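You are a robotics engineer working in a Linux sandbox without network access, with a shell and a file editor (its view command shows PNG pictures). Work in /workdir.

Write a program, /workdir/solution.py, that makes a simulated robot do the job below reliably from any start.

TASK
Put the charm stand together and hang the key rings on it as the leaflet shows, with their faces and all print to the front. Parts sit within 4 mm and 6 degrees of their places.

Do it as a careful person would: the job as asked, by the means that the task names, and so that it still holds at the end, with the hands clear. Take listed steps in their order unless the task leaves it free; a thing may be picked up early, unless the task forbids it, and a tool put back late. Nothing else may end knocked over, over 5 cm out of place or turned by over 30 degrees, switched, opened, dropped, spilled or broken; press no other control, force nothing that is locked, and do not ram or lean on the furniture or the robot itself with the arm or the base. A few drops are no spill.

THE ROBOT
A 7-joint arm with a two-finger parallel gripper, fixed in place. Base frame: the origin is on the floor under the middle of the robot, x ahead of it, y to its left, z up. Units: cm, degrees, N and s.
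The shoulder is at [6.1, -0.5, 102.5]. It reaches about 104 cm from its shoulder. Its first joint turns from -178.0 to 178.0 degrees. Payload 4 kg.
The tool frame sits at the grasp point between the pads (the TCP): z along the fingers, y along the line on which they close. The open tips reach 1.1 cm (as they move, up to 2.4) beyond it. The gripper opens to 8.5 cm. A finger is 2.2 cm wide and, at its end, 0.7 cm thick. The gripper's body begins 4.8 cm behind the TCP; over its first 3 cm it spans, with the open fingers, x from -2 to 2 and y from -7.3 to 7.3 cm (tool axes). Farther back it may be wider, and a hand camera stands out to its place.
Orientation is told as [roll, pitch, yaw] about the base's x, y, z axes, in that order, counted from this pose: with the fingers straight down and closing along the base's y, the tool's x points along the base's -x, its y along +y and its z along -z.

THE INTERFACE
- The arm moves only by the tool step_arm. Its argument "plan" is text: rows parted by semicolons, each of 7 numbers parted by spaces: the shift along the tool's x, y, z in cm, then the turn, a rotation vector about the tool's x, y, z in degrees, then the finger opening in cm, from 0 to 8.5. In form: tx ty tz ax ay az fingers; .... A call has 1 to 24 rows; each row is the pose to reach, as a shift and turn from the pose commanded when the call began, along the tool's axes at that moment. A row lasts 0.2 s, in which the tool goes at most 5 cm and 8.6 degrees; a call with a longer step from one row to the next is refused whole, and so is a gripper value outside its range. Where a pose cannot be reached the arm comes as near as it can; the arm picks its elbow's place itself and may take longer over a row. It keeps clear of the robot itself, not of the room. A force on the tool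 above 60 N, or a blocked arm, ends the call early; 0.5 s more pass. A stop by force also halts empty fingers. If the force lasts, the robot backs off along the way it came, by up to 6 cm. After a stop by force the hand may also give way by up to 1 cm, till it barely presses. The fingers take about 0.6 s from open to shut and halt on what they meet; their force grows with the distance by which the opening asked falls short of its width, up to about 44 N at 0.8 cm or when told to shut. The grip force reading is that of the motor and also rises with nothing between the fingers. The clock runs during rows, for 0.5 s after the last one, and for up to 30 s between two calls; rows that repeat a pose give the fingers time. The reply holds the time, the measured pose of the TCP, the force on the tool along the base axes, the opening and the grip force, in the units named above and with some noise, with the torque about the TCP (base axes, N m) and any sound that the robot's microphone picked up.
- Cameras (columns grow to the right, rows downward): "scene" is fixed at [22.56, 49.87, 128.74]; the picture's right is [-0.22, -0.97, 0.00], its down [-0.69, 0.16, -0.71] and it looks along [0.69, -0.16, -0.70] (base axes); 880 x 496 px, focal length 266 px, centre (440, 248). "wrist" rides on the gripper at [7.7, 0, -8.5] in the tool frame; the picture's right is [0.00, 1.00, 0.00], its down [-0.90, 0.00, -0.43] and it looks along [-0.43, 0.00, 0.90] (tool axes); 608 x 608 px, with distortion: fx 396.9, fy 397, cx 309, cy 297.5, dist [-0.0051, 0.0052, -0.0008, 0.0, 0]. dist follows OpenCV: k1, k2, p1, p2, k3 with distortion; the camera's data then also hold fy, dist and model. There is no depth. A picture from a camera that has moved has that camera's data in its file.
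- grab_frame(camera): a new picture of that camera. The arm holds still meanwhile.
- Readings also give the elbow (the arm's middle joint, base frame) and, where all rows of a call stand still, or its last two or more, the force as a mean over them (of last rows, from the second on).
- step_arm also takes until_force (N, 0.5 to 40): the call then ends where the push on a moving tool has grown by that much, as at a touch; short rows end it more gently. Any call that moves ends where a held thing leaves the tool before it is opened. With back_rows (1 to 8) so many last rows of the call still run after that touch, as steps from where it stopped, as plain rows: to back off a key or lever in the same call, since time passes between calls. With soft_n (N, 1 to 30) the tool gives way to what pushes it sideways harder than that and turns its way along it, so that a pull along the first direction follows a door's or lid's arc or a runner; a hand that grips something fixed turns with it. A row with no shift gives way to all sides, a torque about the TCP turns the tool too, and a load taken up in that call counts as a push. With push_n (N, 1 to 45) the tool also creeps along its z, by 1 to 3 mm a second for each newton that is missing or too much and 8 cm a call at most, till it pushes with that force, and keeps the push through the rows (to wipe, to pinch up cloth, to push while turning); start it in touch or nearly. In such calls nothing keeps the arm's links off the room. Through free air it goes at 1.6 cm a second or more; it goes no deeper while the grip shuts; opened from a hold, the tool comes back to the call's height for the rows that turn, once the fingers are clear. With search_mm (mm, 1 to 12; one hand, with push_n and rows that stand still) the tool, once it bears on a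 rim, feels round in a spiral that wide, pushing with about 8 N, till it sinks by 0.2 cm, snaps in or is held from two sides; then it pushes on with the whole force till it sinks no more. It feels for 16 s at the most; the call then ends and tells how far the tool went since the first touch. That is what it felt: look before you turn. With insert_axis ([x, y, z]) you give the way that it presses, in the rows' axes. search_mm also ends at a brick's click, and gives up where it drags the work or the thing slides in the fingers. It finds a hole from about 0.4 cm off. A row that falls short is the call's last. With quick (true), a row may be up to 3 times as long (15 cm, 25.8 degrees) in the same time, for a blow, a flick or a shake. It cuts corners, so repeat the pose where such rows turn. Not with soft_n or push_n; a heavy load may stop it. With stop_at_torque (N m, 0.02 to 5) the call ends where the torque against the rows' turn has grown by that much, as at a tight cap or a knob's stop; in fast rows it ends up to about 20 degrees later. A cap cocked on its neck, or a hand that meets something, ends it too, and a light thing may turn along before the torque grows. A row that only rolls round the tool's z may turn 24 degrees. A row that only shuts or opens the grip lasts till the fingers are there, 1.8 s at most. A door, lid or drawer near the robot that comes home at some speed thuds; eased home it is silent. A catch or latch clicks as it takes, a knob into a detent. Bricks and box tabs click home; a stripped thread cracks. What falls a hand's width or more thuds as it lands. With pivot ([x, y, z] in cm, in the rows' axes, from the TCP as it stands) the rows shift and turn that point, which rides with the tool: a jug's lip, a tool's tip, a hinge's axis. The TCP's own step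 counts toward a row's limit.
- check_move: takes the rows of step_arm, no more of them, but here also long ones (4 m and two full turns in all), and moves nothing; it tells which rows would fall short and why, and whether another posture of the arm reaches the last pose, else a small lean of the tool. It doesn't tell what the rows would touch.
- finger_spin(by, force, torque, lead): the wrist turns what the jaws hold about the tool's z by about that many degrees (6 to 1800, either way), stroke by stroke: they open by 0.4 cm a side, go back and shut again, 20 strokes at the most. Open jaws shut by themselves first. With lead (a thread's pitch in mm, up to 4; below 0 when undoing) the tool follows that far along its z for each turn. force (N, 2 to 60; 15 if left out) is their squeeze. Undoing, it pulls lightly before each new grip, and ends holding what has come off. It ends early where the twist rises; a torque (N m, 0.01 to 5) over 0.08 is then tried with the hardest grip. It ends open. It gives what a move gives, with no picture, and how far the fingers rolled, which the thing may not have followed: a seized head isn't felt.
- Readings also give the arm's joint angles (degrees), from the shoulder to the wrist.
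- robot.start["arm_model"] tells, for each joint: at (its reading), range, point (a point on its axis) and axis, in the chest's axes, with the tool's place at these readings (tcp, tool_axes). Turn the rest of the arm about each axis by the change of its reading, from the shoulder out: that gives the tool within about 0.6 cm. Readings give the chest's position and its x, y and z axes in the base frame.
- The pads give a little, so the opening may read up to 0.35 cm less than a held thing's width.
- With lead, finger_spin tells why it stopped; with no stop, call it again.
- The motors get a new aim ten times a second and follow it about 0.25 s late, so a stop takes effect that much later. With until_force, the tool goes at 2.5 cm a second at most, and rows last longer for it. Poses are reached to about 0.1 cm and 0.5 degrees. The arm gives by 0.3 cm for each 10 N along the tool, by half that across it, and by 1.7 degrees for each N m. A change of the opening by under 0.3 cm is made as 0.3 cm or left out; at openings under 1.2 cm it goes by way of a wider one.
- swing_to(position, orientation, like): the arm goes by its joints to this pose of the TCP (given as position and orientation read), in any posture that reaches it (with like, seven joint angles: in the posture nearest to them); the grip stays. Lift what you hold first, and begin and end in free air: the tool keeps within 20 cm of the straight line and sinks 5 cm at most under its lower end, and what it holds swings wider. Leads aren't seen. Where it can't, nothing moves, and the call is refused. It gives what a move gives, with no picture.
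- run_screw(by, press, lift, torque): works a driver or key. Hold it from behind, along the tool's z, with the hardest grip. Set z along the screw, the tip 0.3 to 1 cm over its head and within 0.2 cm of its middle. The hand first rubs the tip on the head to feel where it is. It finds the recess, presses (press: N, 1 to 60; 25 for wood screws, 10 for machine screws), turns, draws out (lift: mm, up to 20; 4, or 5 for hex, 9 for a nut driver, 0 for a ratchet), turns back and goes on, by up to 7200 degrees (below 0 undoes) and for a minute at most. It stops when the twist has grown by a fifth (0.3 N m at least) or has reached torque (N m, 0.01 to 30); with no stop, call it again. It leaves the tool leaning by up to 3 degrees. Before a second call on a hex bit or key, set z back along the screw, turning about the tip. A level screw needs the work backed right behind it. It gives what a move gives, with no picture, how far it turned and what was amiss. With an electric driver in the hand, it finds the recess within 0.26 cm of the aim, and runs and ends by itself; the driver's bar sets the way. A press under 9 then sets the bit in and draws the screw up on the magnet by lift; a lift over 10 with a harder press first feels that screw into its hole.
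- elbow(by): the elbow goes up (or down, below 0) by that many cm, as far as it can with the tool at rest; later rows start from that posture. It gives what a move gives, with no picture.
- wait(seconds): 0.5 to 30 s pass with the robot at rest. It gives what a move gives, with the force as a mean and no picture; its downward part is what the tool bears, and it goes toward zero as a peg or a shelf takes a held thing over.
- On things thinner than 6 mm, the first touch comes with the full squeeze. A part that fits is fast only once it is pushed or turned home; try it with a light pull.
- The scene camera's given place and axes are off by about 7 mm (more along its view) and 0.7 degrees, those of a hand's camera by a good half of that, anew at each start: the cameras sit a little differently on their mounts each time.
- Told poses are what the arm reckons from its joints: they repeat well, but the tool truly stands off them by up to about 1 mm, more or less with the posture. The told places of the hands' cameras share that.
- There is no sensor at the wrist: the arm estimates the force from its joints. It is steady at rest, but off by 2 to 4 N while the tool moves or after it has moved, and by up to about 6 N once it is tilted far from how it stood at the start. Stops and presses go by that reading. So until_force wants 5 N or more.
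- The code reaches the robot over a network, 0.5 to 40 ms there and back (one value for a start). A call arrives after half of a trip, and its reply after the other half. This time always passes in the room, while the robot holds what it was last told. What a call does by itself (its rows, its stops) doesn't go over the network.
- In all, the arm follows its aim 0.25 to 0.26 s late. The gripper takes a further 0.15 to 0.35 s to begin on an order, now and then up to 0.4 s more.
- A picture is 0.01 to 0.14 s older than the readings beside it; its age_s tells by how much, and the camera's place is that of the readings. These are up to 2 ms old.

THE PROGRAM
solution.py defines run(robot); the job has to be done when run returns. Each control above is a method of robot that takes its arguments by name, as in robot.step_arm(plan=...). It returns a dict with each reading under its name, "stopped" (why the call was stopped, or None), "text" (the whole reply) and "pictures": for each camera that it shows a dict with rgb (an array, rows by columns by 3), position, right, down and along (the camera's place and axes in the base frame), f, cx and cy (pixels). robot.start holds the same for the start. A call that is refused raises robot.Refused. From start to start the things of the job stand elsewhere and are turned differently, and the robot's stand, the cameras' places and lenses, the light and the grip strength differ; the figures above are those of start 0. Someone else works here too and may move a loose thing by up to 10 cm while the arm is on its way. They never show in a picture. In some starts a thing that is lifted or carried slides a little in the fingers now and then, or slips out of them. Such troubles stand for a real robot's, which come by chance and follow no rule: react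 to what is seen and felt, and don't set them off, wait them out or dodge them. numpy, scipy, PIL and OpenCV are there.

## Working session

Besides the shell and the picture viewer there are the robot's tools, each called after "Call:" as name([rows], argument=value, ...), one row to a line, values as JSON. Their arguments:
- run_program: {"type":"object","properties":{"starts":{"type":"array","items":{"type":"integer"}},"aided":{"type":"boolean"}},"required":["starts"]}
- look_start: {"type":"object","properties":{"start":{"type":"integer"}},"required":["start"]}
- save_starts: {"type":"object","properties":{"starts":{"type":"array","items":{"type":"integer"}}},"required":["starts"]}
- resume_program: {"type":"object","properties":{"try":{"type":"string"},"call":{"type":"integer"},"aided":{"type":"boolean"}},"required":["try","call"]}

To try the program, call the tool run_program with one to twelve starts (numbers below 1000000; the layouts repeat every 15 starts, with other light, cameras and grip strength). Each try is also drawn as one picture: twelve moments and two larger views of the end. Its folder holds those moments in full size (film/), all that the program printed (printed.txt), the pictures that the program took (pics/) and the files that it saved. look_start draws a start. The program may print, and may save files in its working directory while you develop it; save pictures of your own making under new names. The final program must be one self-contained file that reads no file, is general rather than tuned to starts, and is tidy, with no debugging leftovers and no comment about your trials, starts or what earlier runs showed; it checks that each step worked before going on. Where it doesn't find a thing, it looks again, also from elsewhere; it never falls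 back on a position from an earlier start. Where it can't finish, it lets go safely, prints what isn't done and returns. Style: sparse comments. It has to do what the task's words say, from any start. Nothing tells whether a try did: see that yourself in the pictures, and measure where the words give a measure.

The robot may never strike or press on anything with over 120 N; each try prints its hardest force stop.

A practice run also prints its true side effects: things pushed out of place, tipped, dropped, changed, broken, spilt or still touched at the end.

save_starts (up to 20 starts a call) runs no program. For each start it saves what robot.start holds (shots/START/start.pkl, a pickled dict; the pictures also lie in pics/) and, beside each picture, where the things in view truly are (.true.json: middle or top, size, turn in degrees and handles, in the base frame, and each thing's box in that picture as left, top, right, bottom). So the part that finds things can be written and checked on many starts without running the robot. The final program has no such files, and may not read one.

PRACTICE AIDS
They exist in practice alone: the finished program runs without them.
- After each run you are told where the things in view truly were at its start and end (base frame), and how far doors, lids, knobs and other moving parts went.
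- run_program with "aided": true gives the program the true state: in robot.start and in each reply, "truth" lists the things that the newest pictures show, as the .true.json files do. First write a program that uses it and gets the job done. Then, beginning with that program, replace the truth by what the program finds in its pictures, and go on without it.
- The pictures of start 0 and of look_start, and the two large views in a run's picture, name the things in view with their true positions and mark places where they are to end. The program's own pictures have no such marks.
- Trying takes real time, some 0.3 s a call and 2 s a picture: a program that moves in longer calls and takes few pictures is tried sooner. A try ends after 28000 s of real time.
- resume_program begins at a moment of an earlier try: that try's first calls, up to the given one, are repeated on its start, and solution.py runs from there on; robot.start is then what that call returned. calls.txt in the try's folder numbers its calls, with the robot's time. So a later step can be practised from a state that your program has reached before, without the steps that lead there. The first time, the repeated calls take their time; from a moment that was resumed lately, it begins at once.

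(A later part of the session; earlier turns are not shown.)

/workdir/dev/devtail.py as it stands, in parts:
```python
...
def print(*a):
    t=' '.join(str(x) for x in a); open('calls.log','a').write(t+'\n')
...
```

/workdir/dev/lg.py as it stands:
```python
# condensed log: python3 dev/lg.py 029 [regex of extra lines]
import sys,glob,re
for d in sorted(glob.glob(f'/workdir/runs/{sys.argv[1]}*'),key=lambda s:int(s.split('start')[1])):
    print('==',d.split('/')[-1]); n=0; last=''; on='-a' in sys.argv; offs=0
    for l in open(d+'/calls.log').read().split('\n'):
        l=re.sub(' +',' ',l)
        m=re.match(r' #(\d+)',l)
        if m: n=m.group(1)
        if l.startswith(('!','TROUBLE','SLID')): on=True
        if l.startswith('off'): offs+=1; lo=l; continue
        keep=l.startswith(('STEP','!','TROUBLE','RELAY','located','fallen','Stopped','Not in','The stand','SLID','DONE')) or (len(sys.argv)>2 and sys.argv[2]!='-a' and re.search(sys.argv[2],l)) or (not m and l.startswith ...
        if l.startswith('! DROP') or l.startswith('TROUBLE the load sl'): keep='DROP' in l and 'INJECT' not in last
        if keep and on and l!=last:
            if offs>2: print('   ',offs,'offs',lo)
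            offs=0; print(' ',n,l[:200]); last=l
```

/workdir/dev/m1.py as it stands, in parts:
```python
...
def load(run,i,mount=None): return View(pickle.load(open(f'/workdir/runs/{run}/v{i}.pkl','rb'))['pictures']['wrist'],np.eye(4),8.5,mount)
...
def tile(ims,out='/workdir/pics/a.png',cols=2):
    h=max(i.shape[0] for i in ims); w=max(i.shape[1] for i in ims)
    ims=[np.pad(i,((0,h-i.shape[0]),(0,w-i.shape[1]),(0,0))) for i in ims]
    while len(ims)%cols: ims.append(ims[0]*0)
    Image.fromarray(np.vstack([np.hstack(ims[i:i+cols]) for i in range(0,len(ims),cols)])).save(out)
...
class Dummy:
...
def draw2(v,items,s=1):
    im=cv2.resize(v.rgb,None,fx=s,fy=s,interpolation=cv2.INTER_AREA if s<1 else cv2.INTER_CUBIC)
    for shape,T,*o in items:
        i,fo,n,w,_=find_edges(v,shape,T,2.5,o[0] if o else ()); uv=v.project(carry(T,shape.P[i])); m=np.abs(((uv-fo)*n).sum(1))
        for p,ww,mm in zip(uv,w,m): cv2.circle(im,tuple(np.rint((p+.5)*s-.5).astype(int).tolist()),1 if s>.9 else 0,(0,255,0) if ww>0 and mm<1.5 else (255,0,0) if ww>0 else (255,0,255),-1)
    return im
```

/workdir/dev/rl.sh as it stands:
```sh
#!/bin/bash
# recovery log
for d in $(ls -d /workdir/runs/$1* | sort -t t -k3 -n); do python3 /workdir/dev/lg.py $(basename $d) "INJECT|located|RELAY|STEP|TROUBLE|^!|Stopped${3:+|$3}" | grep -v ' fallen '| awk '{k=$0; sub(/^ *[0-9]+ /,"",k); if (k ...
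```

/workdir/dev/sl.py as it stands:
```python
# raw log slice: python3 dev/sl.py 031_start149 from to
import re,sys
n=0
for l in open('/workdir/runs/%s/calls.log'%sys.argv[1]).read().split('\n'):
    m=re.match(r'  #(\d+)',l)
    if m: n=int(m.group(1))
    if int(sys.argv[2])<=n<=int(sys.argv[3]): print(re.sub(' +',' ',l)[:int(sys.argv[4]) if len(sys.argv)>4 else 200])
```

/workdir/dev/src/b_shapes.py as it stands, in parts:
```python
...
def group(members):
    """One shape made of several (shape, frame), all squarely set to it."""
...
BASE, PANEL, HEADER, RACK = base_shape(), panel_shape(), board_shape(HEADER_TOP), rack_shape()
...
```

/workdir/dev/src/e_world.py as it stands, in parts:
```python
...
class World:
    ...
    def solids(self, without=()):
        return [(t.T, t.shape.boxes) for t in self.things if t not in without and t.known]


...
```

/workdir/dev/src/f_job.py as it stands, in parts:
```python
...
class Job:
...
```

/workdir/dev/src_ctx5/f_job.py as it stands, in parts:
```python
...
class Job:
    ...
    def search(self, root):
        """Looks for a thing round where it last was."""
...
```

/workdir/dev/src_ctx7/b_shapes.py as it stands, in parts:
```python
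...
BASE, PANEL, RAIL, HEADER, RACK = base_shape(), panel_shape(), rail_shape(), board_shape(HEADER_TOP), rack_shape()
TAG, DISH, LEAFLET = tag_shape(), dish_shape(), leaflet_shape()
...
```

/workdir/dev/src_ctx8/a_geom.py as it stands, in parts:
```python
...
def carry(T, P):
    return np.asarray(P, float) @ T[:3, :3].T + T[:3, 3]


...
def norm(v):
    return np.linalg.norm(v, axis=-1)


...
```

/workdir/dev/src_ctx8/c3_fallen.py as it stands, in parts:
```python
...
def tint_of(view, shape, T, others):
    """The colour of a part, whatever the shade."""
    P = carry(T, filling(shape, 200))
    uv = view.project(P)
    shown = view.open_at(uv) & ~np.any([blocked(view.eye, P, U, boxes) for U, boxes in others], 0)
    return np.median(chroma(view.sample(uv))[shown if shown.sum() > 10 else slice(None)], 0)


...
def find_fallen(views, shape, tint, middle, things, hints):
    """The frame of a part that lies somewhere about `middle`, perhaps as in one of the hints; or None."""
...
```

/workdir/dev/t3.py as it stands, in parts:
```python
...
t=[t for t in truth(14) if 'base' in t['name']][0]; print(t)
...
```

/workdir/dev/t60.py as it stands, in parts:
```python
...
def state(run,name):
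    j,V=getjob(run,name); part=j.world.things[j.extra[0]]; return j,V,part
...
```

Call:
run_program(starts=[143,144,146,149,150,151], aided=true)

```text
start 143: the program ran to its end; ended at 605 s after 310 calls; force stops 0; side effects: none; picture: runs/032_start143/film.png
truly, at the start (base frame, cm): slotted stand base middle [65.7, 33.0, 75.2], turned -44.0 degrees; stepped side panel middle [76.6, 17.6, 85.4], turned -39.0 degrees; stepped side panel middle [82.4, 12.8, 85.4], turned -39.0 degrees; peg rail middle [52.6, 49.8, 76.1], turned 47.0 degrees; peg rail middle [48.2, 53.9, 76.1], turned 47.0 degrees; header sign middle [42.8, 58.9, 78.4], turned 47.0 degrees; price tag middle [72.3, 6.3, 76.5], turned -12.0 degrees; pink clay dish middle [67.7, -5.0, 75.1], turned 126.0 degrees; green clay dish middle [101.3, 13.1, 75.1], turned -131.0 degrees; orange cat key ring middle [43.4, 20.7, 77.3], turned -35.0 degrees; green cat key ring middle [58.5, 9.9, 77.3], turned -35.0 degrees; orange cat key ring middle [48.4, 17.1, 77.3], turned -35.0 degrees; green cat key ring middle [53.5, 13.5, 77.3], turned -35.0 degrees; blue bear key ring middle [51.9, 22.0, 77.3], turned -35.0 degrees; yellow bear key ring middle [56.9, 18.4, 77.3], turned -35.0 degrees; blue bear key ring middle [62.0, 14.8, 77.3], turned -35.0 degrees
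truly, at the end (base frame, cm): slotted stand base middle [62.9, 31.9, 75.2], turned -30.0 degrees; stepped side panel middle [74.1, 29.0, 85.4], turned -30.0 degrees; stepped side panel middle [54.6, 40.0, 85.4], turned -30.0 degrees; peg rail middle [64.2, 34.2, 95.2], turned -30.0 degrees; peg rail middle [62.2, 30.8, 86.4], turned -30.0 degrees; header sign middle [66.1, 37.6, 97.5], turned -29.0 degrees; price tag middle [72.3, 6.3, 76.5], turned -12.0 degrees; pink clay dish middle [67.7, -5.0, 75.1], turned 126.0 degrees; orange cat key ring middle [43.4, 20.7, 77.3], turned -35.0 degrees; green cat key ring middle [58.5, 9.9, 77.3], turned -35.0 degrees; orange cat key ring middle [48.4, 17.1, 77.3], turned -35.0 degrees; green cat key ring middle [53.5, 13.5, 77.3], turned -35.0 degrees; blue bear key ring middle [51.9, 22.0, 77.3], turned -35.0 degrees; yellow bear key ring middle [56.9, 18.4, 77.3], turned -35.0 degrees; blue bear key ring middle [62.0, 14.8, 77.3], turned -35.0 degrees; yellow bear key ring middle [46.8, 25.6, 77.3], turned -35.0 degrees

start 144: the program ran to its end; ended at 947 s after 450 calls; force stops 0; side effects: none; picture: runs/032_start144/film.png
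truly, at the start (base frame, cm): slotted stand base middle [56.2, 38.9, 75.2], turned -3.0 degrees; stepped side panel middle [75.0, 25.1, 85.4], turned -48.0 degrees; stepped side panel middle [80.1, 19.4, 85.4], turned -48.0 degrees; peg rail middle [33.8, 46.8, 76.1], turned 44.0 degrees; peg rail middle [29.6, 51.2, 76.1], turned 44.0 degrees; header sign middle [24.6, 56.5, 78.4], turned 44.0 degrees; price tag middle [61.6, 8.7, 76.5], turned -23.0 degrees; pink clay dish middle [70.5, -6.5, 75.1], turned 152.0 degrees; green clay dish middle [82.9, 8.2, 75.1], turned -160.0 degrees; orange cat key ring middle [26.8, 26.3, 77.3], turned -48.0 degrees; green cat key ring middle [39.2, 12.5, 77.3], turned -48.0 degrees; orange cat key ring middle [30.9, 21.7, 77.3], turned -48.0 degrees; green cat key ring middle [35.1, 17.1, 77.3], turned -48.0 degrees; blue bear key ring middle [35.4, 25.7, 77.3], turned -48.0 degrees; yellow bear key ring middle [39.5, 21.1, 77.3], turned -48.0 degrees; blue bear key ring middle [43.7, 16.5, 77.3], turned -48.0 degrees
truly, at the end (base frame, cm): slotted stand base middle [58.2, 38.8, 75.2], turned -4.0 degrees; stepped side panel middle [69.6, 41.0, 85.4], turned -4.0 degrees; stepped side panel middle [47.2, 42.6, 85.5], turned -4.0 degrees; peg rail middle [58.1, 37.5, 86.4], turned -4.0 degrees; peg rail middle [50.1, 43.3, 88.6], turned -21.0 degrees; header sign middle [24.4, 56.7, 78.4], turned 44.0 degrees; price tag middle [61.6, 8.7, 76.5], turned -23.0 degrees; pink clay dish middle [70.5, -6.5, 75.1], turned 152.0 degrees; green clay dish middle [82.9, 8.2, 75.1], turned -160.0 degrees; orange cat key ring middle [26.9, 26.5, 77.3], turned -47.0 degrees; green cat key ring middle [39.5, 12.7, 77.3], turned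 -47.0 degrees; orange cat key ring middle [31.1, 21.9, 77.3], turned -47.0 degrees; green cat key ring middle [57.3, 38.7, 79.3], turned 175.0 degrees; blue bear key ring middle [35.5, 25.9, 77.3], turned -48.0 degrees; yellow bear key ring middle [39.7, 21.3, 77.3], turned -48.0 degrees; blue bear key ring middle [43.9, 16.8, 77.3], turned -47.0 degrees

start 146: the program ran to its end; ended at 518 s after 365 calls; force stops 0; side effects: none; picture: runs/032_start146/film.png
truly, at the start (base frame, cm): slotted stand base middle [62.3, 33.5, 75.2], turned 133.0 degrees; stepped side panel middle [86.0, 31.2, 85.4], turned -48.0 degrees; stepped side panel middle [91.0, 25.6, 85.4], turned -48.0 degrees; peg rail middle [39.9, 43.2, 76.1], turned 21.0 degrees; peg rail middle [37.7, 48.8, 76.1], turned 21.0 degrees; header sign middle [35.0, 55.7, 78.4], turned 21.0 degrees; price tag middle [78.1, 19.9, 76.5], turned -70.0 degrees; pink clay dish middle [72.9, 8.9, 75.1], turned -91.0 degrees; green clay dish middle [74.6, -7.4, 75.1], turned -120.0 degrees; orange cat key ring middle [45.0, 24.1, 77.3], turned -53.0 degrees; green cat key ring middle [56.2, 9.2, 77.3], turned -53.0 degrees; orange cat key ring middle [48.7, 19.1, 77.3], turned -53.0 degrees; green cat key ring middle [52.5, 14.2, 77.3], turned -53.0 degrees; blue bear key ring middle [53.5, 22.8, 77.3], turned -53.0 degrees; yellow bear key ring middle [57.3, 17.8, 77.3], turned -53.0 degrees; blue bear key ring middle [61.0, 12.9, 77.3], turned -53.0 degrees
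truly, at the end (base frame, cm): slotted stand base middle [65.4, 38.3, 75.2], turned -15.0 degrees; stepped side panel middle [77.0, 38.3, 85.4], turned -15.0 degrees; stepped side panel middle [55.3, 44.1, 85.4], turned -15.0 degrees; peg rail middle [39.9, 43.2, 76.1], turned 21.0 degrees; peg rail middle [65.5, 42.7, 98.2], turned 165.0 degrees; header sign middle [35.0, 55.6, 78.4], turned 21.0 degrees; price tag middle [78.1, 19.9, 76.5], turned -70.0 degrees; pink clay dish middle [72.9, 8.9, 75.1], turned -91.0 degrees; green clay dish middle [74.6, -7.4, 75.1], turned -120.0 degrees; orange cat key ring middle [45.0, 24.1, 77.3], turned -53.0 degrees; green cat key ring middle [56.2, 9.2, 77.3], turned -53.0 degrees; orange cat key ring middle [48.7, 19.1, 77.3], turned -53.0 degrees; green cat key ring middle [52.5, 14.2, 77.3], turned -53.0 degrees; blue bear key ring middle [53.5, 22.8, 77.3], turned -53.0 degrees; yellow bear key ring middle [57.3, 17.8, 77.3], turned -53.0 degrees; blue bear key ring middle [61.0, 12.9, 77.3], turned -53.0 degrees

start 149: the program ran to its end; ended at 529 s after 259 calls; force stops 0; side effects: none; picture: runs/032_start149/film.png
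truly, at the start (base frame, cm): slotted stand base middle [61.3, 37.9, 75.2], turned 60.0 degrees; stepped side panel middle [76.7, 20.1, 85.4], turned -49.0 degrees; stepped side panel middle [81.7, 14.4, 85.4], turned -49.0 degrees; peg rail middle [34.8, 38.4, 76.1], turned 32.0 degrees; peg rail middle [31.6, 43.5, 76.1], turned 32.0 degrees; header sign middle [27.8, 49.8, 78.4], turned 32.0 degrees; price tag middle [65.7, 7.5, 76.5], turned -20.0 degrees; pink clay dish middle [82.1, 3.6, 75.1], turned 70.0 degrees; green clay dish middle [68.1, -8.3, 75.1], turned -157.0 degrees; orange cat key ring middle [39.8, 20.5, 77.3], turned -42.0 degrees; green cat key ring middle [53.6, 8.0, 77.3], turned -42.0 degrees; orange cat key ring middle [44.4, 16.3, 77.3], turned -42.0 degrees; green cat key ring middle [49.0, 12.2, 77.3], turned -42.0 degrees; blue bear key ring middle [48.4, 20.8, 77.3], turned -42.0 degrees; yellow bear key ring middle [53.0, 16.6, 77.3], turned -42.0 degrees; blue bear key ring middle [57.6, 12.4, 77.3], turned -42.0 degrees
truly, at the end (base frame, cm): slotted stand base middle [62.4, 38.2, 75.2], turned -14.0 degrees; stepped side panel middle [74.1, 38.3, 85.4], turned -14.0 degrees; stepped side panel middle [52.3, 43.8, 85.4], turned -14.0 degrees; peg rail middle [28.9, 40.9, 76.7], turned 29.0 degrees; peg rail middle [62.1, 36.9, 86.4], turned -14.0 degrees; header sign middle [27.4, 50.1, 78.4], turned 33.0 degrees; price tag middle [65.7, 7.5, 76.5], turned -20.0 degrees; pink clay dish middle [82.1, 3.6, 75.1], turned 70.0 degrees; green clay dish middle [68.1, -8.3, 75.1], turned -157.0 degrees; orange cat key ring middle [39.8, 20.5, 77.3], turned -42.0 degrees; green cat key ring middle [53.6, 8.0, 77.3], turned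 -42.0 degrees; orange cat key ring middle [44.4, 16.3, 77.3], turned -42.0 degrees; green cat key ring middle [49.0, 12.2, 77.3], turned -42.0 degrees; blue bear key ring middle [48.4, 20.8, 77.3], turned -42.0 degrees; yellow bear key ring middle [53.0, 16.6, 77.3], turned -42.0 degrees; blue bear key ring middle [57.6, 12.4, 77.3], turned -42.0 degrees

start 150: the program ran to its end; ended at 1025 s after 442 calls; force stops 0; side effects: none; picture: runs/032_start150/film.png
truly, at the start (base frame, cm): slotted stand base middle [64.3, 31.9, 75.2], turned -32.0 degrees; stepped side panel middle [84.2, 20.0, 85.4], turned -74.0 degrees; stepped side panel middle [86.2, 12.7, 85.4], turned -74.0 degrees; peg rail middle [43.1, 41.3, 76.1], turned 41.0 degrees; peg rail middle [39.1, 45.9, 76.1], turned 41.0 degrees; header sign middle [34.3, 51.4, 78.4], turned 41.0 degrees; price tag middle [69.1, 5.0, 76.5], turned -45.0 degrees; pink clay dish middle [73.6, -7.9, 75.1], turned -110.0 degrees; green clay dish middle [67.1, -2.8, 75.1], turned 66.0 degrees; orange cat key ring middle [44.4, 19.3, 77.3], turned -44.0 degrees; green cat key ring middle [57.7, 6.3, 77.3], turned -44.0 degrees; orange cat key ring middle [48.9, 14.9, 77.3], turned -44.0 degrees; green cat key ring middle [53.3, 10.6, 77.3], turned -44.0 degrees; blue bear key ring middle [53.1, 19.2, 77.3], turned -44.0 degrees; yellow bear key ring middle [57.5, 14.9, 77.3], turned -44.0 degrees; blue bear key ring middle [61.9, 10.5, 77.3], turned -44.0 degrees
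truly, at the end (base frame, cm): slotted stand base middle [64.3, 31.9, 75.2], turned -31.0 degrees; stepped side panel middle [75.4, 28.5, 85.4], turned -32.0 degrees; stepped side panel middle [56.3, 40.3, 85.4], turned -31.0 degrees; peg rail middle [65.6, 34.1, 95.2], turned -32.0 degrees; peg rail middle [63.6, 30.7, 86.4], turned -32.0 degrees; header sign middle [67.7, 37.5, 97.5], turned -32.0 degrees; price tag middle [69.1, 5.0, 76.5], turned -45.0 degrees; pink clay dish middle [73.6, -7.9, 75.1], turned -110.0 degrees; green clay dish middle [67.1, -2.8, 75.1], turned 66.0 degrees; orange cat key ring middle [44.4, 19.3, 77.3], turned -44.0 degrees; green cat key ring middle [57.7, 6.3, 77.3], turned -44.0 degrees; orange cat key ring middle [48.9, 14.9, 77.3], turned -44.0 degrees; green cat key ring middle [53.3, 10.6, 77.3], turned -44.0 degrees; blue bear key ring middle [53.1, 19.2, 77.3], turned -44.0 degrees; yellow bear key ring middle [57.5, 14.9, 77.3], turned -44.0 degrees; blue bear key ring middle [61.9, 10.5, 77.3], turned -44.0 degrees

start 151: the program ran to its end; ended at 743 s after 337 calls; force stops 0; side effects: none; picture: runs/032_start151/film.png
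truly, at the start (base frame, cm): slotted stand base middle [62.4, 38.4, 75.2], turned 62.0 degrees; stepped side panel middle [73.6, 18.0, 85.4], turned -39.0 degrees; stepped side panel middle [79.6, 13.3, 85.4], turned -39.0 degrees; peg rail middle [32.8, 38.3, 76.1], turned 50.0 degrees; peg rail middle [28.2, 42.1, 76.1], turned 50.0 degrees; header sign middle [22.6, 46.8, 78.4], turned 50.0 degrees; price tag middle [57.2, 9.4, 76.5], turned -31.0 degrees; pink clay dish middle [73.6, 0.7, 75.1], turned -130.0 degrees; green clay dish middle [51.5, -0.5, 75.1], turned 35.0 degrees; orange cat key ring middle [32.0, 21.8, 77.3], turned -27.0 degrees; green cat key ring middle [48.5, 13.3, 77.3], turned -27.0 degrees; orange cat key ring middle [37.5, 19.0, 77.3], turned -27.0 degrees; green cat key ring middle [43.0, 16.1, 77.3], turned -27.0 degrees; blue bear key ring middle [40.3, 24.3, 77.3], turned -27.0 degrees; yellow bear key ring middle [45.8, 21.4, 77.3], turned -27.0 degrees; blue bear key ring middle [51.3, 18.6, 77.3], turned -27.0 degrees
truly, at the end (base frame, cm): slotted stand base middle [60.9, 40.3, 75.2], turned -13.0 degrees; stepped side panel middle [72.5, 40.6, 85.4], turned -13.0 degrees; stepped side panel middle [50.7, 45.7, 85.4], turned -13.0 degrees; peg rail middle [33.8, 37.6, 75.5], turned 47.0 degrees; peg rail middle [60.7, 39.0, 86.4], turned -13.0 degrees; header sign middle [22.5, 46.8, 78.4], turned 50.0 degrees; price tag middle [57.2, 9.4, 76.5], turned -31.0 degrees; pink clay dish middle [73.6, 0.7, 75.1], turned -130.0 degrees; green clay dish middle [51.5, -0.5, 75.1], turned 35.0 degrees; orange cat key ring middle [30.3, 23.2, 77.3], turned -25.0 degrees; green cat key ring middle [47.1, 15.3, 77.3], turned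 -25.0 degrees; orange cat key ring middle [35.9, 20.8, 77.3], turned -25.0 degrees; green cat key ring middle [41.6, 18.0, 77.3], turned -25.0 degrees; blue bear key ring middle [38.4, 25.5, 77.3], turned -25.0 degrees; yellow bear key ring middle [44.2, 23.4, 77.3], turned -25.0 degrees; blue bear key ring middle [49.7, 20.7, 77.3], turned -25.0 degrees
```

```bash
cd /workdir && dev/rl.sh 032 30
```

```text
== 032_start143
  91 ! INJECT rail
  101 located rail [43.4 55.9 76.4] axes up [-0. -0.15 -0.99]
  101 RELAY rail 0.9 [-12.4 0. 1.8] [0.71 0. 0.71] [[0.0, 0.0, -1.0], [0.0, 1.0, 0.0]]
  141 located rail [63.9 35.8 98.2] axes up [ 0. -1. 0.]
  141 RELAY rail 0.9 [-11.8 0. 1.6] [1. 0. 0.] [[0.0, 0.0, 1.0], [0.0, -1.0, 0.0]]
  159 ! posture
  181 located rail [64. 35.8 95.5] axes up [ 0. 1. -0.01]
  181 STEP rail 1.2 tilt 18 0.9 0.2
  202 STEP rail 1.43 tilt 26 0.9 0.1
  220 ! INJECT rail
  230 located rail [53.3 45.1 74.9] axes up [-0. 0.53 0.85]
  230 STEP rail 0.08 tilt 55 0.9 6.2
  256 STEP header 1.11 tilt 42 0.9 0.3
  264 ! INJECT header
  281 located header [42.6 58.7 78.4] axes up [-0. 0. 1.]
  281 STEP header 1.11 tilt 42 0.9 0.3
  305 DONE
== 032_start144
  74 ! INJECT rail
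  84 located rail [26.2 54.9 76.5] axes up [-0. -0.15 -0.99]
  84 RELAY rail 0.9 [0.1 0. 1. ] [0.26 0. 0.97] [[0.0, 0.0, -1.0], [0.0, 1.0, 0.0]]
  117 located rail [55.4 42.9 98.2] axes up [ 0. -1. 0.]
  117 RELAY rail 0.9 [-11.8 0. 1.6] [1. 0. 0.] [[0.0, 0.0, 1.0], [0.0, -1.0, 0.0]]
  127 SLID
  199 located rail [33.9 19. 75.7] axes up [-0. 0.05 -1. ]
  199 RELAY rail 0.9 [4.9 0. 0.9] [-0.42 0. 0.91] [[0.0, 0.0, -1.0], [0.0, 1.0, 0.0]]
  215 TROUBLE the rail was not gripped
  228 ! posture
  302 located rail [35.5 19.3 76. ] axes up [ 0.04 -0.06 1. ]
  302 STEP rail 1.2 tilt 18 0.9 0.2
  310 ! load unseen
  324 TROUBLE the rail is not in its place
  413 TROUBLE the rail is not found
  413 STEP rail 1.2 tilt 18 0.9 0.2
    3 offs off [ 0.03 -0. -0.06 -0.12 -0.77 0.1 ]
  443 TROUBLE there is no rail for it
  449 Not in place: rail, header, pink dish, green dish, price tag, orange key ring, green key ring, orange ke
  449 DONE
== 032_start146
  106 ! INJECT rail
  116 located rail [36.8 46.8 76.8] axes up [ 0. -0.9 0.44]
  116 RELAY rail 5.8 [ 0. -2.2 1.9] [ 0. 0.91 -0.42] [[0.0, 0.0, -1.0], [0.0, -1.0, 0.0]]
  132 ! posture
  155 located rail [65.6 42.4 98.2] axes up [-0. -1. -0.02]
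  155 STEP rail 1.2 tilt 18 0.9 0.2
  172 ! posture
  177 TROUBLE the arm was stopped on its way
  189 TROUBLE the arm was stopped on its way
  226 located rail [65.7 42.6 98.2] axes up [-0. -1. -0.01]
  226 STEP rail 1.2 tilt 18 0.9 0.2
  291 Not in place: rail, rail, header, pink dish, green dish, price tag, orange key ring, green key ring, ora
  291 DONE
== 032_start149
  93 ! INJECT rail
  103 located rail [31.5 43.6 76.1] axes up [-0. 0.02 1. ]
  103 STEP rail 0.5 tilt 15 0.9 2.0
  128 STEP rail 1.43 tilt 26 0.9 0.1
  139 ! INJECT rail
  149 located rail [29.2 40.3 77.3] axes up [-0.04 -0.25 0.97]
  149 STEP rail 1.43 tilt 26 0.9 0.1
  166 TROUBLE the rail was not gripped
  252 TROUBLE the rail is not found
  252 TROUBLE there is no rail for it
  258 Not in place: rail, header, pink dish, green dish, price tag, orange key ring, green key ring, orange ke
  258 DONE
== 032_start150
  70 ! INJECT rail
  80 located rail [40.1 32.9 74.9] axes up [-0. 0.53 0.85]
  80 STEP rail 1.2 tilt 18 0.9 0.2
  100 STEP rail 1.3 tilt 34 0.9 0.1
  111 ! INJECT rail
  121 located rail [39.8 44.9 76.8] axes up [-0. -0.93 -0.38]
  121 RELAY rail 5.8 [ 0. -2.1 2. ] [ 0. 0.97 -0.26] [[0.0, 0.0, -1.0], [0.0, -1.0, 0.0]]
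  153 located rail [65.6 35.9 98.2] axes up [ 0. -1. -0.02]
  153 STEP rail 1.3 tilt 34 0.9 0.1
  175 STEP header 0.57 tilt 42 0.9 0.3
  183 ! INJECT header
  184 ! load unseen
    7 offs off [-0.1 -0.01 3.8 0.11 0.15 0.36]
  204 ! again
  205 ! load unseen
    7 offs off [-0.01 0.01 3.76 -0.04 0.12 0.2 ]
  220 ! again
  221 ! load unseen
    7 offs off [-0.01 0. 3.65 0.12 -0.13 -0.25]
  236 ! again
  237 TROUBLE the header does not go in
  239 ! load unseen
  241 SLID
    8 offs off [-0.05 -0.01 3.1 -0.06 0.03 -0.19]
  258 ! again
  259 SLID
    7 offs off [-0.08 0.01 2.66 -0.11 0.22 0.04]
  274 ! again
    7 offs off [-0.06 -0. 2.53 -0.27 0. -0.13]
== 032_start151
  86 ! INJECT rail
  96 located rail [33.8 33. 75.9] axes up [ 0.02 0.76 -0.65]
  96 RELAY rail 3.2 [0.1 0.4 1.6] [ 0.42 -0.91 0. ] [[0.0, 0.0, 1.0], [0.0, -1.0, 0.0]]
  111 TROUBLE the rail was not gripped
  133 located rail [33.7 33.5 76. ] axes up [ 0. 0.77 -0.64]
  133 RELAY rail 3.2 [9.7 0.5 1.6] [ 0.57 -0.82 0. ] [[0.0, 0.0, 1.0], [0.0, -1.0, 0.0]]
  148 SLID
  164 located rail [61.6 44.8 95.5] axes up [-0. 1. -0.02]
  164 STEP rail 1.2 tilt 18 0.9 0.2
    5 offs off [ 0.05 -0.05 0.05 0.01 -0.04 -0.01]
  193 STEP rail 1.43 tilt 26 0.9 0.1
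  201 ! INJECT rail
  211 located rail [33.2 38.1 74.9] axes up [0. 0.99 0.11]
  211 STEP rail 0.04 tilt 30 0.9 5.8
  220 TROUBLE the rail was not gripped
  229 located rail [33.4 38.1 75.1] axes up [0.01 0.99 0.12]
  229 STEP rail 0.06 tilt 35 0.9 5.8
  330 TROUBLE the rail is not found
  330 TROUBLE there is no rail for it
  336 Not in place: rail, header, pink dish, green dish, price tag, orange key ring, green key ring, orange ke
  336 DONE
```

```bash
cd /workdir && python3 dev/sl.py 032_start144 117 200 150 | grep -v "flip\|^ease" | awk '/#1(2[0-9]|3[0-9]|4[0-9]) /||!/#/' | head -40; echo; python3 dev/sl.py 032_start146 160 178 250 | head -30
```

```text
fallen [0.7] 0.93
located rail [55.4 42.9 98.2] axes up [ 0. -1. 0.]
SAVED L1 at call 118
rest 0.39
RELAY rail 0.9 [-11.8 0. 1.6] [1. 0. 0.] [[0.0, 0.0, 1.0], [0.0, -1.0, 0.0]]
 #120 swing t=250 p=[34.8, 44.14, 114.6] w=8.49 F=[0, 0, 0] q=[89, 34, -3, 101, -92, -95, 134] 
 #123 step_ t=252 p=[34.72, 43.96, 96.89] w=2.11 F=[-2, 1, 2] q= 
look rail [ 0. -0.03 0.02 -0. 0.04 0.09] 0.78 247
 #125 step_ until_force=12 t=256 p=[41.58, 43.49, 96.81] w=2.11 F=[-3, 1, 1] q= 
 #126 step_ t=258 p=[41.59, 43.49, 96.88] w=0.93 F=[-2, 1, 2] q= 
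held [ 0.04 -0.03 0.01 -0.11 0.11 -0.1 ] 0.93
 #127 step_ until_force=25 t=260 p=[41.56, 43.49, 100.38] w=0.87 F=[-2, 0, -1] q= 
load [ 0.09 -0.02 -0.33 0. -0.55 0.02] 0.9 213 0.87
SLID
 #130 step_ t=265 p=[38.41, 43.65, 103.18] w=0.87 F=[1, -1, 1] q=[83, 47, -6, 110, -84, -95, -25] 
 #131 step_ t=268 p=[37.52, 43.73, 99.22] w=0.87 F=[-2, 0, 2] q=[83, 52, -8, 104, -89, -96, -67] 
look base [-0. -0.03 -0.03 0.01 -0.09 -0.17] 0.89 778
load [-0.01 -0. 0.01 0.32 -0.12 0.05] 0.9 214 0.87
 #133 step_ until_force=10 t=272 p=[41.31, 43.5, 98.18] w=0.87 F=[-4, 1, 3] q= 
 #134 step_ until_force=6 t=273 p=[41.32, 43.51, 96.88] w=0.87 F=[-4, 0, 3] q= 
 #135 step_ t=275 p=[41.36, 43.51, 96.9] w=2.17 F=[-1, 0, 3] q= 
 #136 step_ t=278 p=[34.41, 43.89, 96.8] w=2.11 F=[0, 0, 0] q= 
 #138 step_ t=284 p=[40.14, 29.54, 114.2] w=8.53 F=[-1, 2, -1] q=[-11, -15, -38, 118, -40, 28, 39] 
 #141 step_ t=287 p=[49.26, 37.58, 121.88] w=8.53 F=[-1, 0, 0] q= 
 #144 step_ t=290 p=[35.09, 44.33, 114.26] w=8.53 F=[1, 1, -1] q=[69, 23, -20, 81, 58, 84, -102] 
fallen [0.18 0.17 0.17 0.17 0.16] 0.24
 #147 step_ t=313 p=[49.21, 37.49, 101.35] w=8.53 F=[0, 0, 2] q=[14, 29, -42, 84, 27, 54, -20] 
fallen [0.23 0.21 0.21 0.19 0.19] 0.33
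fallen [0.27 0.23 0.22 0.21 0.21] 0.37
fallen [0.49 0.34 0.33 0.29 0.27] 0.62
located rail [33.9 19. 75.7] axes up [-0. 0.05 -1. ]
SAVED L2 at call 200
rest 0.21
RELAY rail 0.9 [4.9 0. 0.9] [-0.42 0. 0.91] [[0.0, 0.0, -1.0], [0.0, 1.0, 0.0]]

 #160 step_ t=337 p=[65.83, 33.03, 96.64] w=2.16 F=[0, -2, 1] q= 
look rail [ 0. -0.06 0.03 0.02 -0.03 -0.01] 0.86 189
 #162 step_ until_force=12 t=341 p=[65.37, 39.96, 96.76] w=2.16 F=[2, -3, 0] q= 
 #163 step_ t=342 p=[65.36, 39.96, 96.86] w=0.88 F=[2, -2, -1] q= 
held [-0.02 -0.05 0.05 0.15 -0.09 -0.17] 0.88
 #164 step_ until_force=25 t=345 p=[65.36, 39.95, 100.36] w=0.88 F=[2, -2, -3] q= 
load [-0.01 0.01 -0.11 -0.03 0.15 -0.18] 0.99 86 0.88
ease -0.3 [1. 1. 1. 1. 1.]
 #171 step_ t=351 p=[54.32, 32.63, 121.61] w=0.88 F=[0, -1, -1] q=[19, 2, -7, 102, 137, -20, -105] 
 #172 swing t=354 p=[59.14, 35.74, 122.96] w=0.88 F=[0, -2, -2] q=[70, 8, 42, 99, 136, -10, -139] 
! posture
 #173 swing t=355 p=[59.13, 35.72, 122.98] w=0.88 F=[-1, -2, -2] q=[70, 8, 42, 99, 136, -10, -139] 
! posture
 #174 swing t=356 p=[59.13, 35.72, 122.97] w=0.88 F=[0, -2, -2] q=[70, 8, 42, 99, 136, -10, -139] 
! posture
 #175 swing t=356 p=[59.13, 35.72, 122.97] w=0.88 F=[0, -2, -2] q=[70, 8, 42, 99, 136, -10, -139] 
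! posture
 #176 swing t=357 p=[59.13, 35.72, 122.97] w=0.88 F=[-1, -2, -2] q=[70, 8, 42, 99, 136, -10, -139] 
! posture
 #177 step_ t=360 p=[61.07, 36.83, 114.3] w=0.88 F=[-1, -2, -1] q=[74, 62, 120, 67, 98, -90, -175] out of reach, approached as far as the arm can: row 8 (row 8: joint 7 at its end (1 is at the shoulder); short by 1.3 cm and 6.0 degrees)
TROUBLE the arm was stopped on its way
ease -0.3 [0.93 0.93 0.93 0.93 0.93]
```

```bash
cd /workdir && python3 dev/sl.py 032_start149 149 253 170 | grep -v "flip\|^ease" | awk '/#1(5[5-9]|6[0-9]) /||!/#/' | head -40; echo; python3 dev/sl.py 032_start151 96 112 200 | tail -9;  python3 dev/sl.py 032_start151 211 330 170 | grep -v "flip\|^ease" | awk '/#2(1[5-9]|20|3[0-9]|4[0-9]) /||!/#/' | head -40
```

```text
fallen [0.46 0.44 0.44 0.43 0.37] 0.56
located rail [29.2 40.3 77.3] axes up [-0.04 -0.25 0.97]
SAVED L1 at call 150
STEP rail 1.43 tilt 26 0.9 0.1
 #156 step_ t=305 p=[41.82, 38.8, 114.64] w=8.53 F=[0, 2, -2] q= 
 #157 swing t=312 p=[41.7, 38.83, 114.61] w=8.53 F=[0, 1, -2] q=[8, 7, -44, 93, 10, 45, -8] 
 #160 step_ t=318 p=[34.64, 38.9, 88.3] w=2.09 F=[-2, 1, 1] q=[8, 66, -72, 76, 31, 80, 124] 
 #161 step_ t=319 p=[33.85, 38.98, 85.62] w=2.09 F=[-2, 1, 1] q= 
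look rail [ 0. -0. -0. 0. 0.01 -0.06] 0.41 221
 #163 step_ until_force=12 t=323 p=[30.72, 39.08, 79.38] w=2.09 F=[-2, 0, 1] q= 
 #164 step_ t=325 p=[30.73, 39.08, 79.38] w=0.00 F=[-3, 0, 1] q= 
 #165 step_ t=326 p=[30.73, 39.08, 79.38] w=2.09 F=[-2, 0, 1] q= 
 #166 step_ t=328 p=[33.94, 39.06, 85.56] w=2.09 F=[-2, 0, 0] q= 
TROUBLE the rail was not gripped
 #168 step_ t=334 p=[29.25, 19.95, 93.74] w=8.47 F=[1, 2, -2] q=[-62, 48, -83, 140, -1, 19, 79] 
fallen [0.39 0.39 0.32 0.28 0.28] 0.47
fallen [0.32 0.3 0.29 0.25 0.24] 0.45
fallen [0.4 0.34 0.32 0.28 0.28] 0.55
fallen [-0.57 -0.72 -0.74 -0.81 -0.84] -0.42
fallen [-0.83 -0.9 -0.93 -0.96 -0.97] -0.75
TROUBLE the rail is not found
TROUBLE there is no rail for it
TROUBLE there is no rail for it
TROUBLE there is no rail for it
TROUBLE there is no rail for it

 #103 step_ t=230 p=[44.29, 36.28, 114.64] w=8.53 F=[0, 2, -1] q= 
 #104 swing t=236 p=[44.24, 36.27, 114.62] w=8.53 F=[-1, 2, 0] q=[45, 4, 2, 93, 0, 45, 0] 
 #107 step_ t=240 p=[34.27, 25.59, 83.37] w=4.40 F=[0, 0, -2] q=[-6, 39, -16, 139, -97, 36, 115] 
look rail [-0.12 0.05 0.15 0.02 -0.49 0.17] 0.63 285
 #109 step_ until_force=12 t=243 p=[34.36, 28.4, 80.57] w=4.47 F=[0, -1, 1] q= stopped in row 5: the force on the tool changed by as much as was asked; the commanded pose now lies on the row's line, a
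 #110 step_ t=244 p=[34.35, 28.38, 80.57] w=4.47 F=[1, -1, 1] q= 
 #111 step_ t=246 p=[34.05, 25.37, 83.26] w=4.40 F=[0, -2, -2] q= 
TROUBLE the rail was not gripped
ease -0.73 [1. 1. 0.9 0.85 0. ]
fallen [0.44 0.44 0.43 0.41 0.4 ] 0.56
located rail [33.2 38.1 74.9] axes up [0. 0.99 0.11]
SAVED L3 at call 212
STEP rail 0.04 tilt 30 0.9 5.8
 #215 step_ t=497 p=[38.41, 33.96, 96.6] w=2.73 F=[0, 0, -2] q=[-32, 55, -67, 118, 143, -24, 30] 
 #216 step_ t=499 p=[38.94, 33.66, 80.49] w=2.73 F=[-1, -1, -1] q= 
look rail [-0.01 0.03 -0.03 0.01 0.16 0.1 ] 0.33 259
 #218 step_ until_force=12 t=502 p=[37.83, 38.57, 78.45] w=2.73 F=[1, 0, 4] q= stopped in row 6: the force on the tool changed by as much as was asked; the commanded pose
 #219 step_ t=504 p=[37.83, 38.56, 78.45] w=2.73 F=[1, 0, 3] q= 
 #220 step_ t=506 p=[38.99, 33.53, 80.15] w=2.73 F=[0, 2, -2] q= 
TROUBLE the rail was not gripped
fallen [0.49 0.49 0.49 0.49 0.48] 0.67
located rail [33.4 38.1 75.1] axes up [0.01 0.99 0.12]
SAVED L4 at call 230
STEP rail 0.06 tilt 35 0.9 5.8
 #236 step_ t=542 p=[31.48, 46.18, 114.57] w=8.53 F=[0, 1, -2] q=[0, 19, -80, 92, 34, 51, -27] 
 #237 swing t=546 p=[31.47, 46.18, 114.63] w=8.53 F=[0, 3, -1] q=[58, 4, -3, 93, 0, 45, 0] 
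 #240 step_ t=550 p=[38.06, 33.58, 80.41] w=2.75 F=[1, -1, -1] q=[-24, 73, -49, 120, -68, 17, 97] 
look rail [-0. -0.03 0.03 0.01 -0.1 -0.06] 0.36 274
 #242 step_ until_force=12 t=554 p=[37.77, 39.0, 78.29] w=2.75 F=[-1, 0, -1] q= stopped in row 7: the force on the tool changed by as much as was asked; the commanded pos
 #243 step_ t=555 p=[37.78, 38.99, 78.3] w=2.75 F=[-1, 0, -1] q= 
 #244 step_ t=557 p=[38.32, 33.23, 80.56] w=2.75 F=[0, 2, -2] q= 
TROUBLE the rail was not gripped
 #246 step_ t=560 p=[31.35, 17.65, 93.71] w=8.53 F=[0, 0, 0] q=[-63, 34, -66, 140, -43, 27, 125] 
 #249 step_ t=564 p=[28.55, 31.23, 101.54] w=8.53 F=[0, 1, 0] q=[-95, 0, -144, 116, -3, 43, 6] 
fallen [0.36 0.36 0.36 0.35 0.35] 0.5
fallen [0.27 0.23 0.22 0.18 0.18] 0.36
fallen [0.38 0.36 0.24 0.22 0.22] 0.55
fallen [0.39 0.22 0.2 0.2 0.2 ] 0.49
fallen [0.45 0.44 0.44 0.44 0.4 ] 0.54
TROUBLE the rail is not found
TROUBLE there is no rail for it
TROUBLE there is no rail for it
TROUBLE there is no rail for it
```

```bash
cd /workdir && cat > dev/t78.py <<'E'
exec(open('/workdir/dev/t60.py').read().split("if __name__")[0])
ims=[]
for a in sys.argv[1:]:
    run,name=a.split(':'); j,V,part=state(run,name)
    n=[int(l.split()[-1]) for l in open(glob.glob(f'/workdir/runs/{run}/calls.log')[0]) if l.startswith('SAVED '+name+' ')][0]
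    ks=[i for i in V if i<=n+1][-3:]
    print(a,ks,carry(part.T,part.shape.middle).round(1),[(t['centre'],t['yaw'],t['tilt']) for t in V[ks[-1]].truth if part.name.split()[-1] in t['name']])
    for i in ks: ims.append(draw2(V[i],[(part.shape,part.T),(j.board_block.shape,j.board_block.T,[(part.T,part.shape.boxes)])],1)[40:400,60:560])
tile(ims,cols=3)
E
python3 dev/t78.py 032_start149:L1 032_start151:L3 032_start151:L0
```

```text
032_start149:L1 [144, 147, 150] [29.2 40.3 77.3] [([28.9, 40.9, 76.7], 29.0, 110), ([62.1, 36.9, 86.4], -14.0, 0)]
032_start151:L3 [206, 209, 212] [33.2 38.1 74.9] [([33.8, 37.6, 75.5], 47.0, 64), ([60.7, 39.0, 86.4], -13.0, 0)]
032_start151:L0 [91, 94, 97] [33.8 33.  75.9] [([32.8, 38.3, 76.1], 50.0, 0), ([33.9, 32.5, 75.9], 33.0, 130)]
```

View /workdir/pics/a.png

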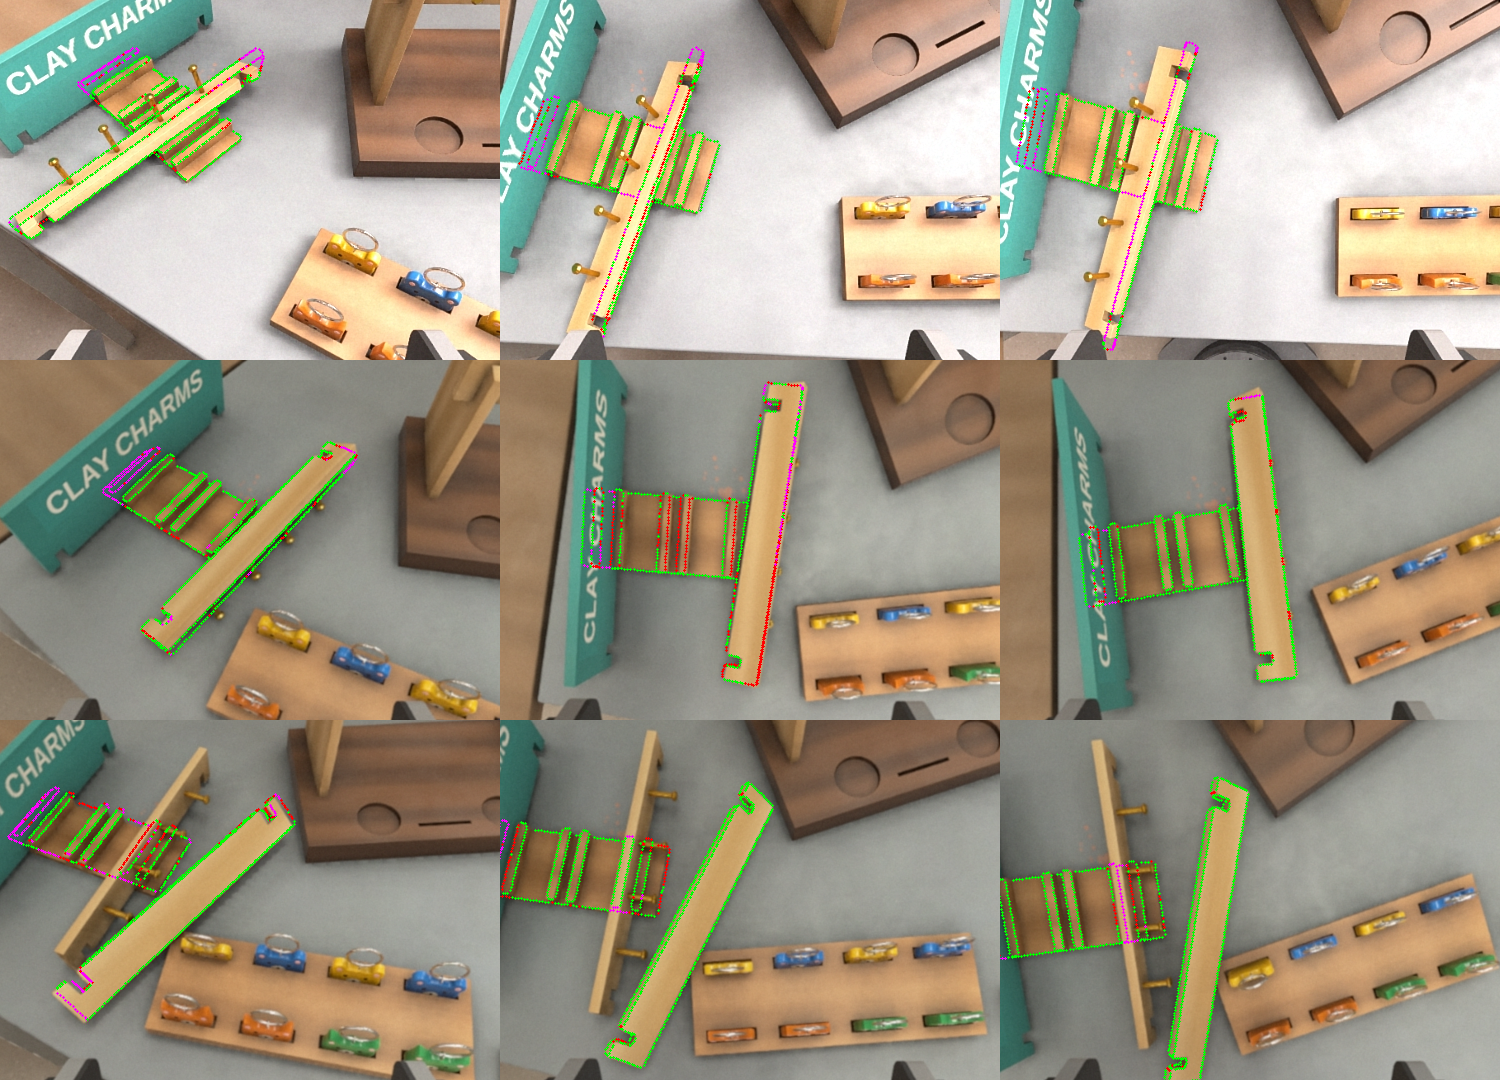

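```bash
cd /workdir && cat > dev/bench.py <<'E'
# builds dev/bench.pkl: close views of fallen parts with truth
exec(open('/workdir/dev/t60.py').read().split("if __name__")[0])
import re,os
out=[]
for d in sorted(glob.glob('/workdir/runs/0[23]?_*/L*.pkl')):
    run,name=d.split('/')[-2],d.split('/')[-1][:-4]
    if run<'029': continue
    j,V,part=state(run,name); log=open(f'/workdir/runs/{run}/calls.log').read()
    n=int(re.search('SAVED %s at call (\d+)'%name,log).group(1)); ks=[i for i in V if i<=n+1][-3:]
    word={RAIL:'rail',HEADER:'header',DISH:'clay',TAG:'price',PANEL:'panel'}.get(part.shape,'key ring')
    m=carry(part.T,part.shape.middle); tr=[t for k in ks for t in V[k].truth if word in t['name']]
    t=min(tr,key=lambda t:norm(t['centre']-m)) if tr else None
    if t is None or norm(t['centre']-m)>3: print('skip',run,name); continue
    if any(o['run']==run and norm(np.subtract(o['t']['centre'],t['centre']))<.3 and abs(o['t']['tilt']-t['tilt'])<3 for o in out): continue
    if t['centre'][2]>90: continue
    # tint: from the grip view before
    tints=[]
    for k in sorted(V)[:5]:
        W=pickle.load(open('/workdir/dev/world%d.pkl'%(int(run.split('start')[1])%15),'rb')); j0=Job(Dummy(run)); i=j.world.things.index(part)
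        for th,l in zip(j0.world.things,W): th.local=l
        p0=j0.world.things[i]; tints.append(tint_of(V[k],part.shape,p0.T,j0.world.solids([p0])))
    out.append(dict(run=run,name=name,ks=ks,t=t,tint=np.median(tints,0),home=p0.T))
    print(run,name,part.name,t['centre'],t['tilt'])
pickle.dump(out,open('/workdir/dev/bench.pkl','wb'))
E
time python3 dev/bench.py 2>&1 | tail -50 | cut -c1-80 | column -c 200
```

```text
bash: column: command not found

real	0m23.761s
user	0m19.917s
sys	0m3.832s
```

```bash
cd /workdir && cat > dev/t79.py <<'E'
# locator benchmark: python3 dev/t79.py [filter]
exec(open('/workdir/dev/t60.py').read().split("if __name__")[0])
import os; os.environ['OMP_NUM_THREADS']='1'; cv2.setNumThreads(1)
from multiprocessing import Pool
B=pickle.load(open('/workdir/dev/bench.pkl','rb')); _p=print; last=[]
def print(*a):
    if a[0]=='fallen': last[:]=a[1:]
def one(o):
    j,V,part=state(o['run'],o['name']); vs=[V[k] for k in o['ks']]; t=o['t']; t0=time.time()
    things=[th for th in j.world.things if th is not part and th.local is not None and th.known]
    mid=np.r_[t['centre'][:2],75]+(2,-3,0)
    T=find_fallen(vs,part.shape,o['tint'],mid,things,[o['home']])
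    if T is None: r='NONE'; ok=False
    else:
        e=norm(carry(T,part.shape.middle)-t['centre']); a=np.degrees(np.arccos(np.clip(T[2,2],-1,1)))-t['tilt']; ok=e<.45 and abs(a)<5; r='%.2f %.0f'%(e,a)
    return ok,'%s %s %s tilt %d: %s %s %s %ds'%(o['run'],o['name'],part.name,t['tilt'],r,last[0][:3],last[1],time.time()-t0),last[1]
if __name__=='__main__':
    R=Pool(2).map(one,[o for o in B if len(sys.argv)<2 or any(a in o['run']+':'+o['name'] for a in sys.argv[1:])],1)
    for ok,s,_ in R:
        if not ok or len(sys.argv)>1: _p(s)
    _p(sum(r[0] for r in R),len(R),np.sort([r[2] for r in R if r[0]]))
E
export OMP_NUM_THREADS=1; time python3 dev/t79.py
```

```text
030_start145 L9 header tilt 90: NONE [0.23 0.2  0.19] 0.27 7s
031_start149 L0 rail tilt 119: NONE [0.38 0.28 0.28] 0.49 13s
032_start149 L1 rail tilt 110: NONE [0.34 0.33 0.33] 0.41 11s
032_start150 L0 rail tilt 33: 0.93 -27 [0.43 0.42 0.41] 0.59 13s
032_start151 L0 rail tilt 130: NONE [0.38 0.36 0.34] 0.53 11s
032_start151 L1 rail tilt 130: NONE [0.28 0.23 0.23] 0.38 12s
032_start151 L3 rail tilt 64: 1.02 20 [0.44 0.41 0.38] 0.55 13s
39 46 [0.75 0.8  0.82 0.83 0.83 0.84 0.85 0.85 0.86 0.87 0.88 0.88 0.88 0.88 0.89 0.89 0.89 0.89 0.9  0.91 0.91 0.92 0.92 0.92 0.93 0.93 0.93 0.94 0.94 0.94 0.94 0.95 0.96 0.96 0.97 0.97 0.97 0.98 0.98]
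real	4m24.851s
user	8m18.454s
sys	0m12.331s
```

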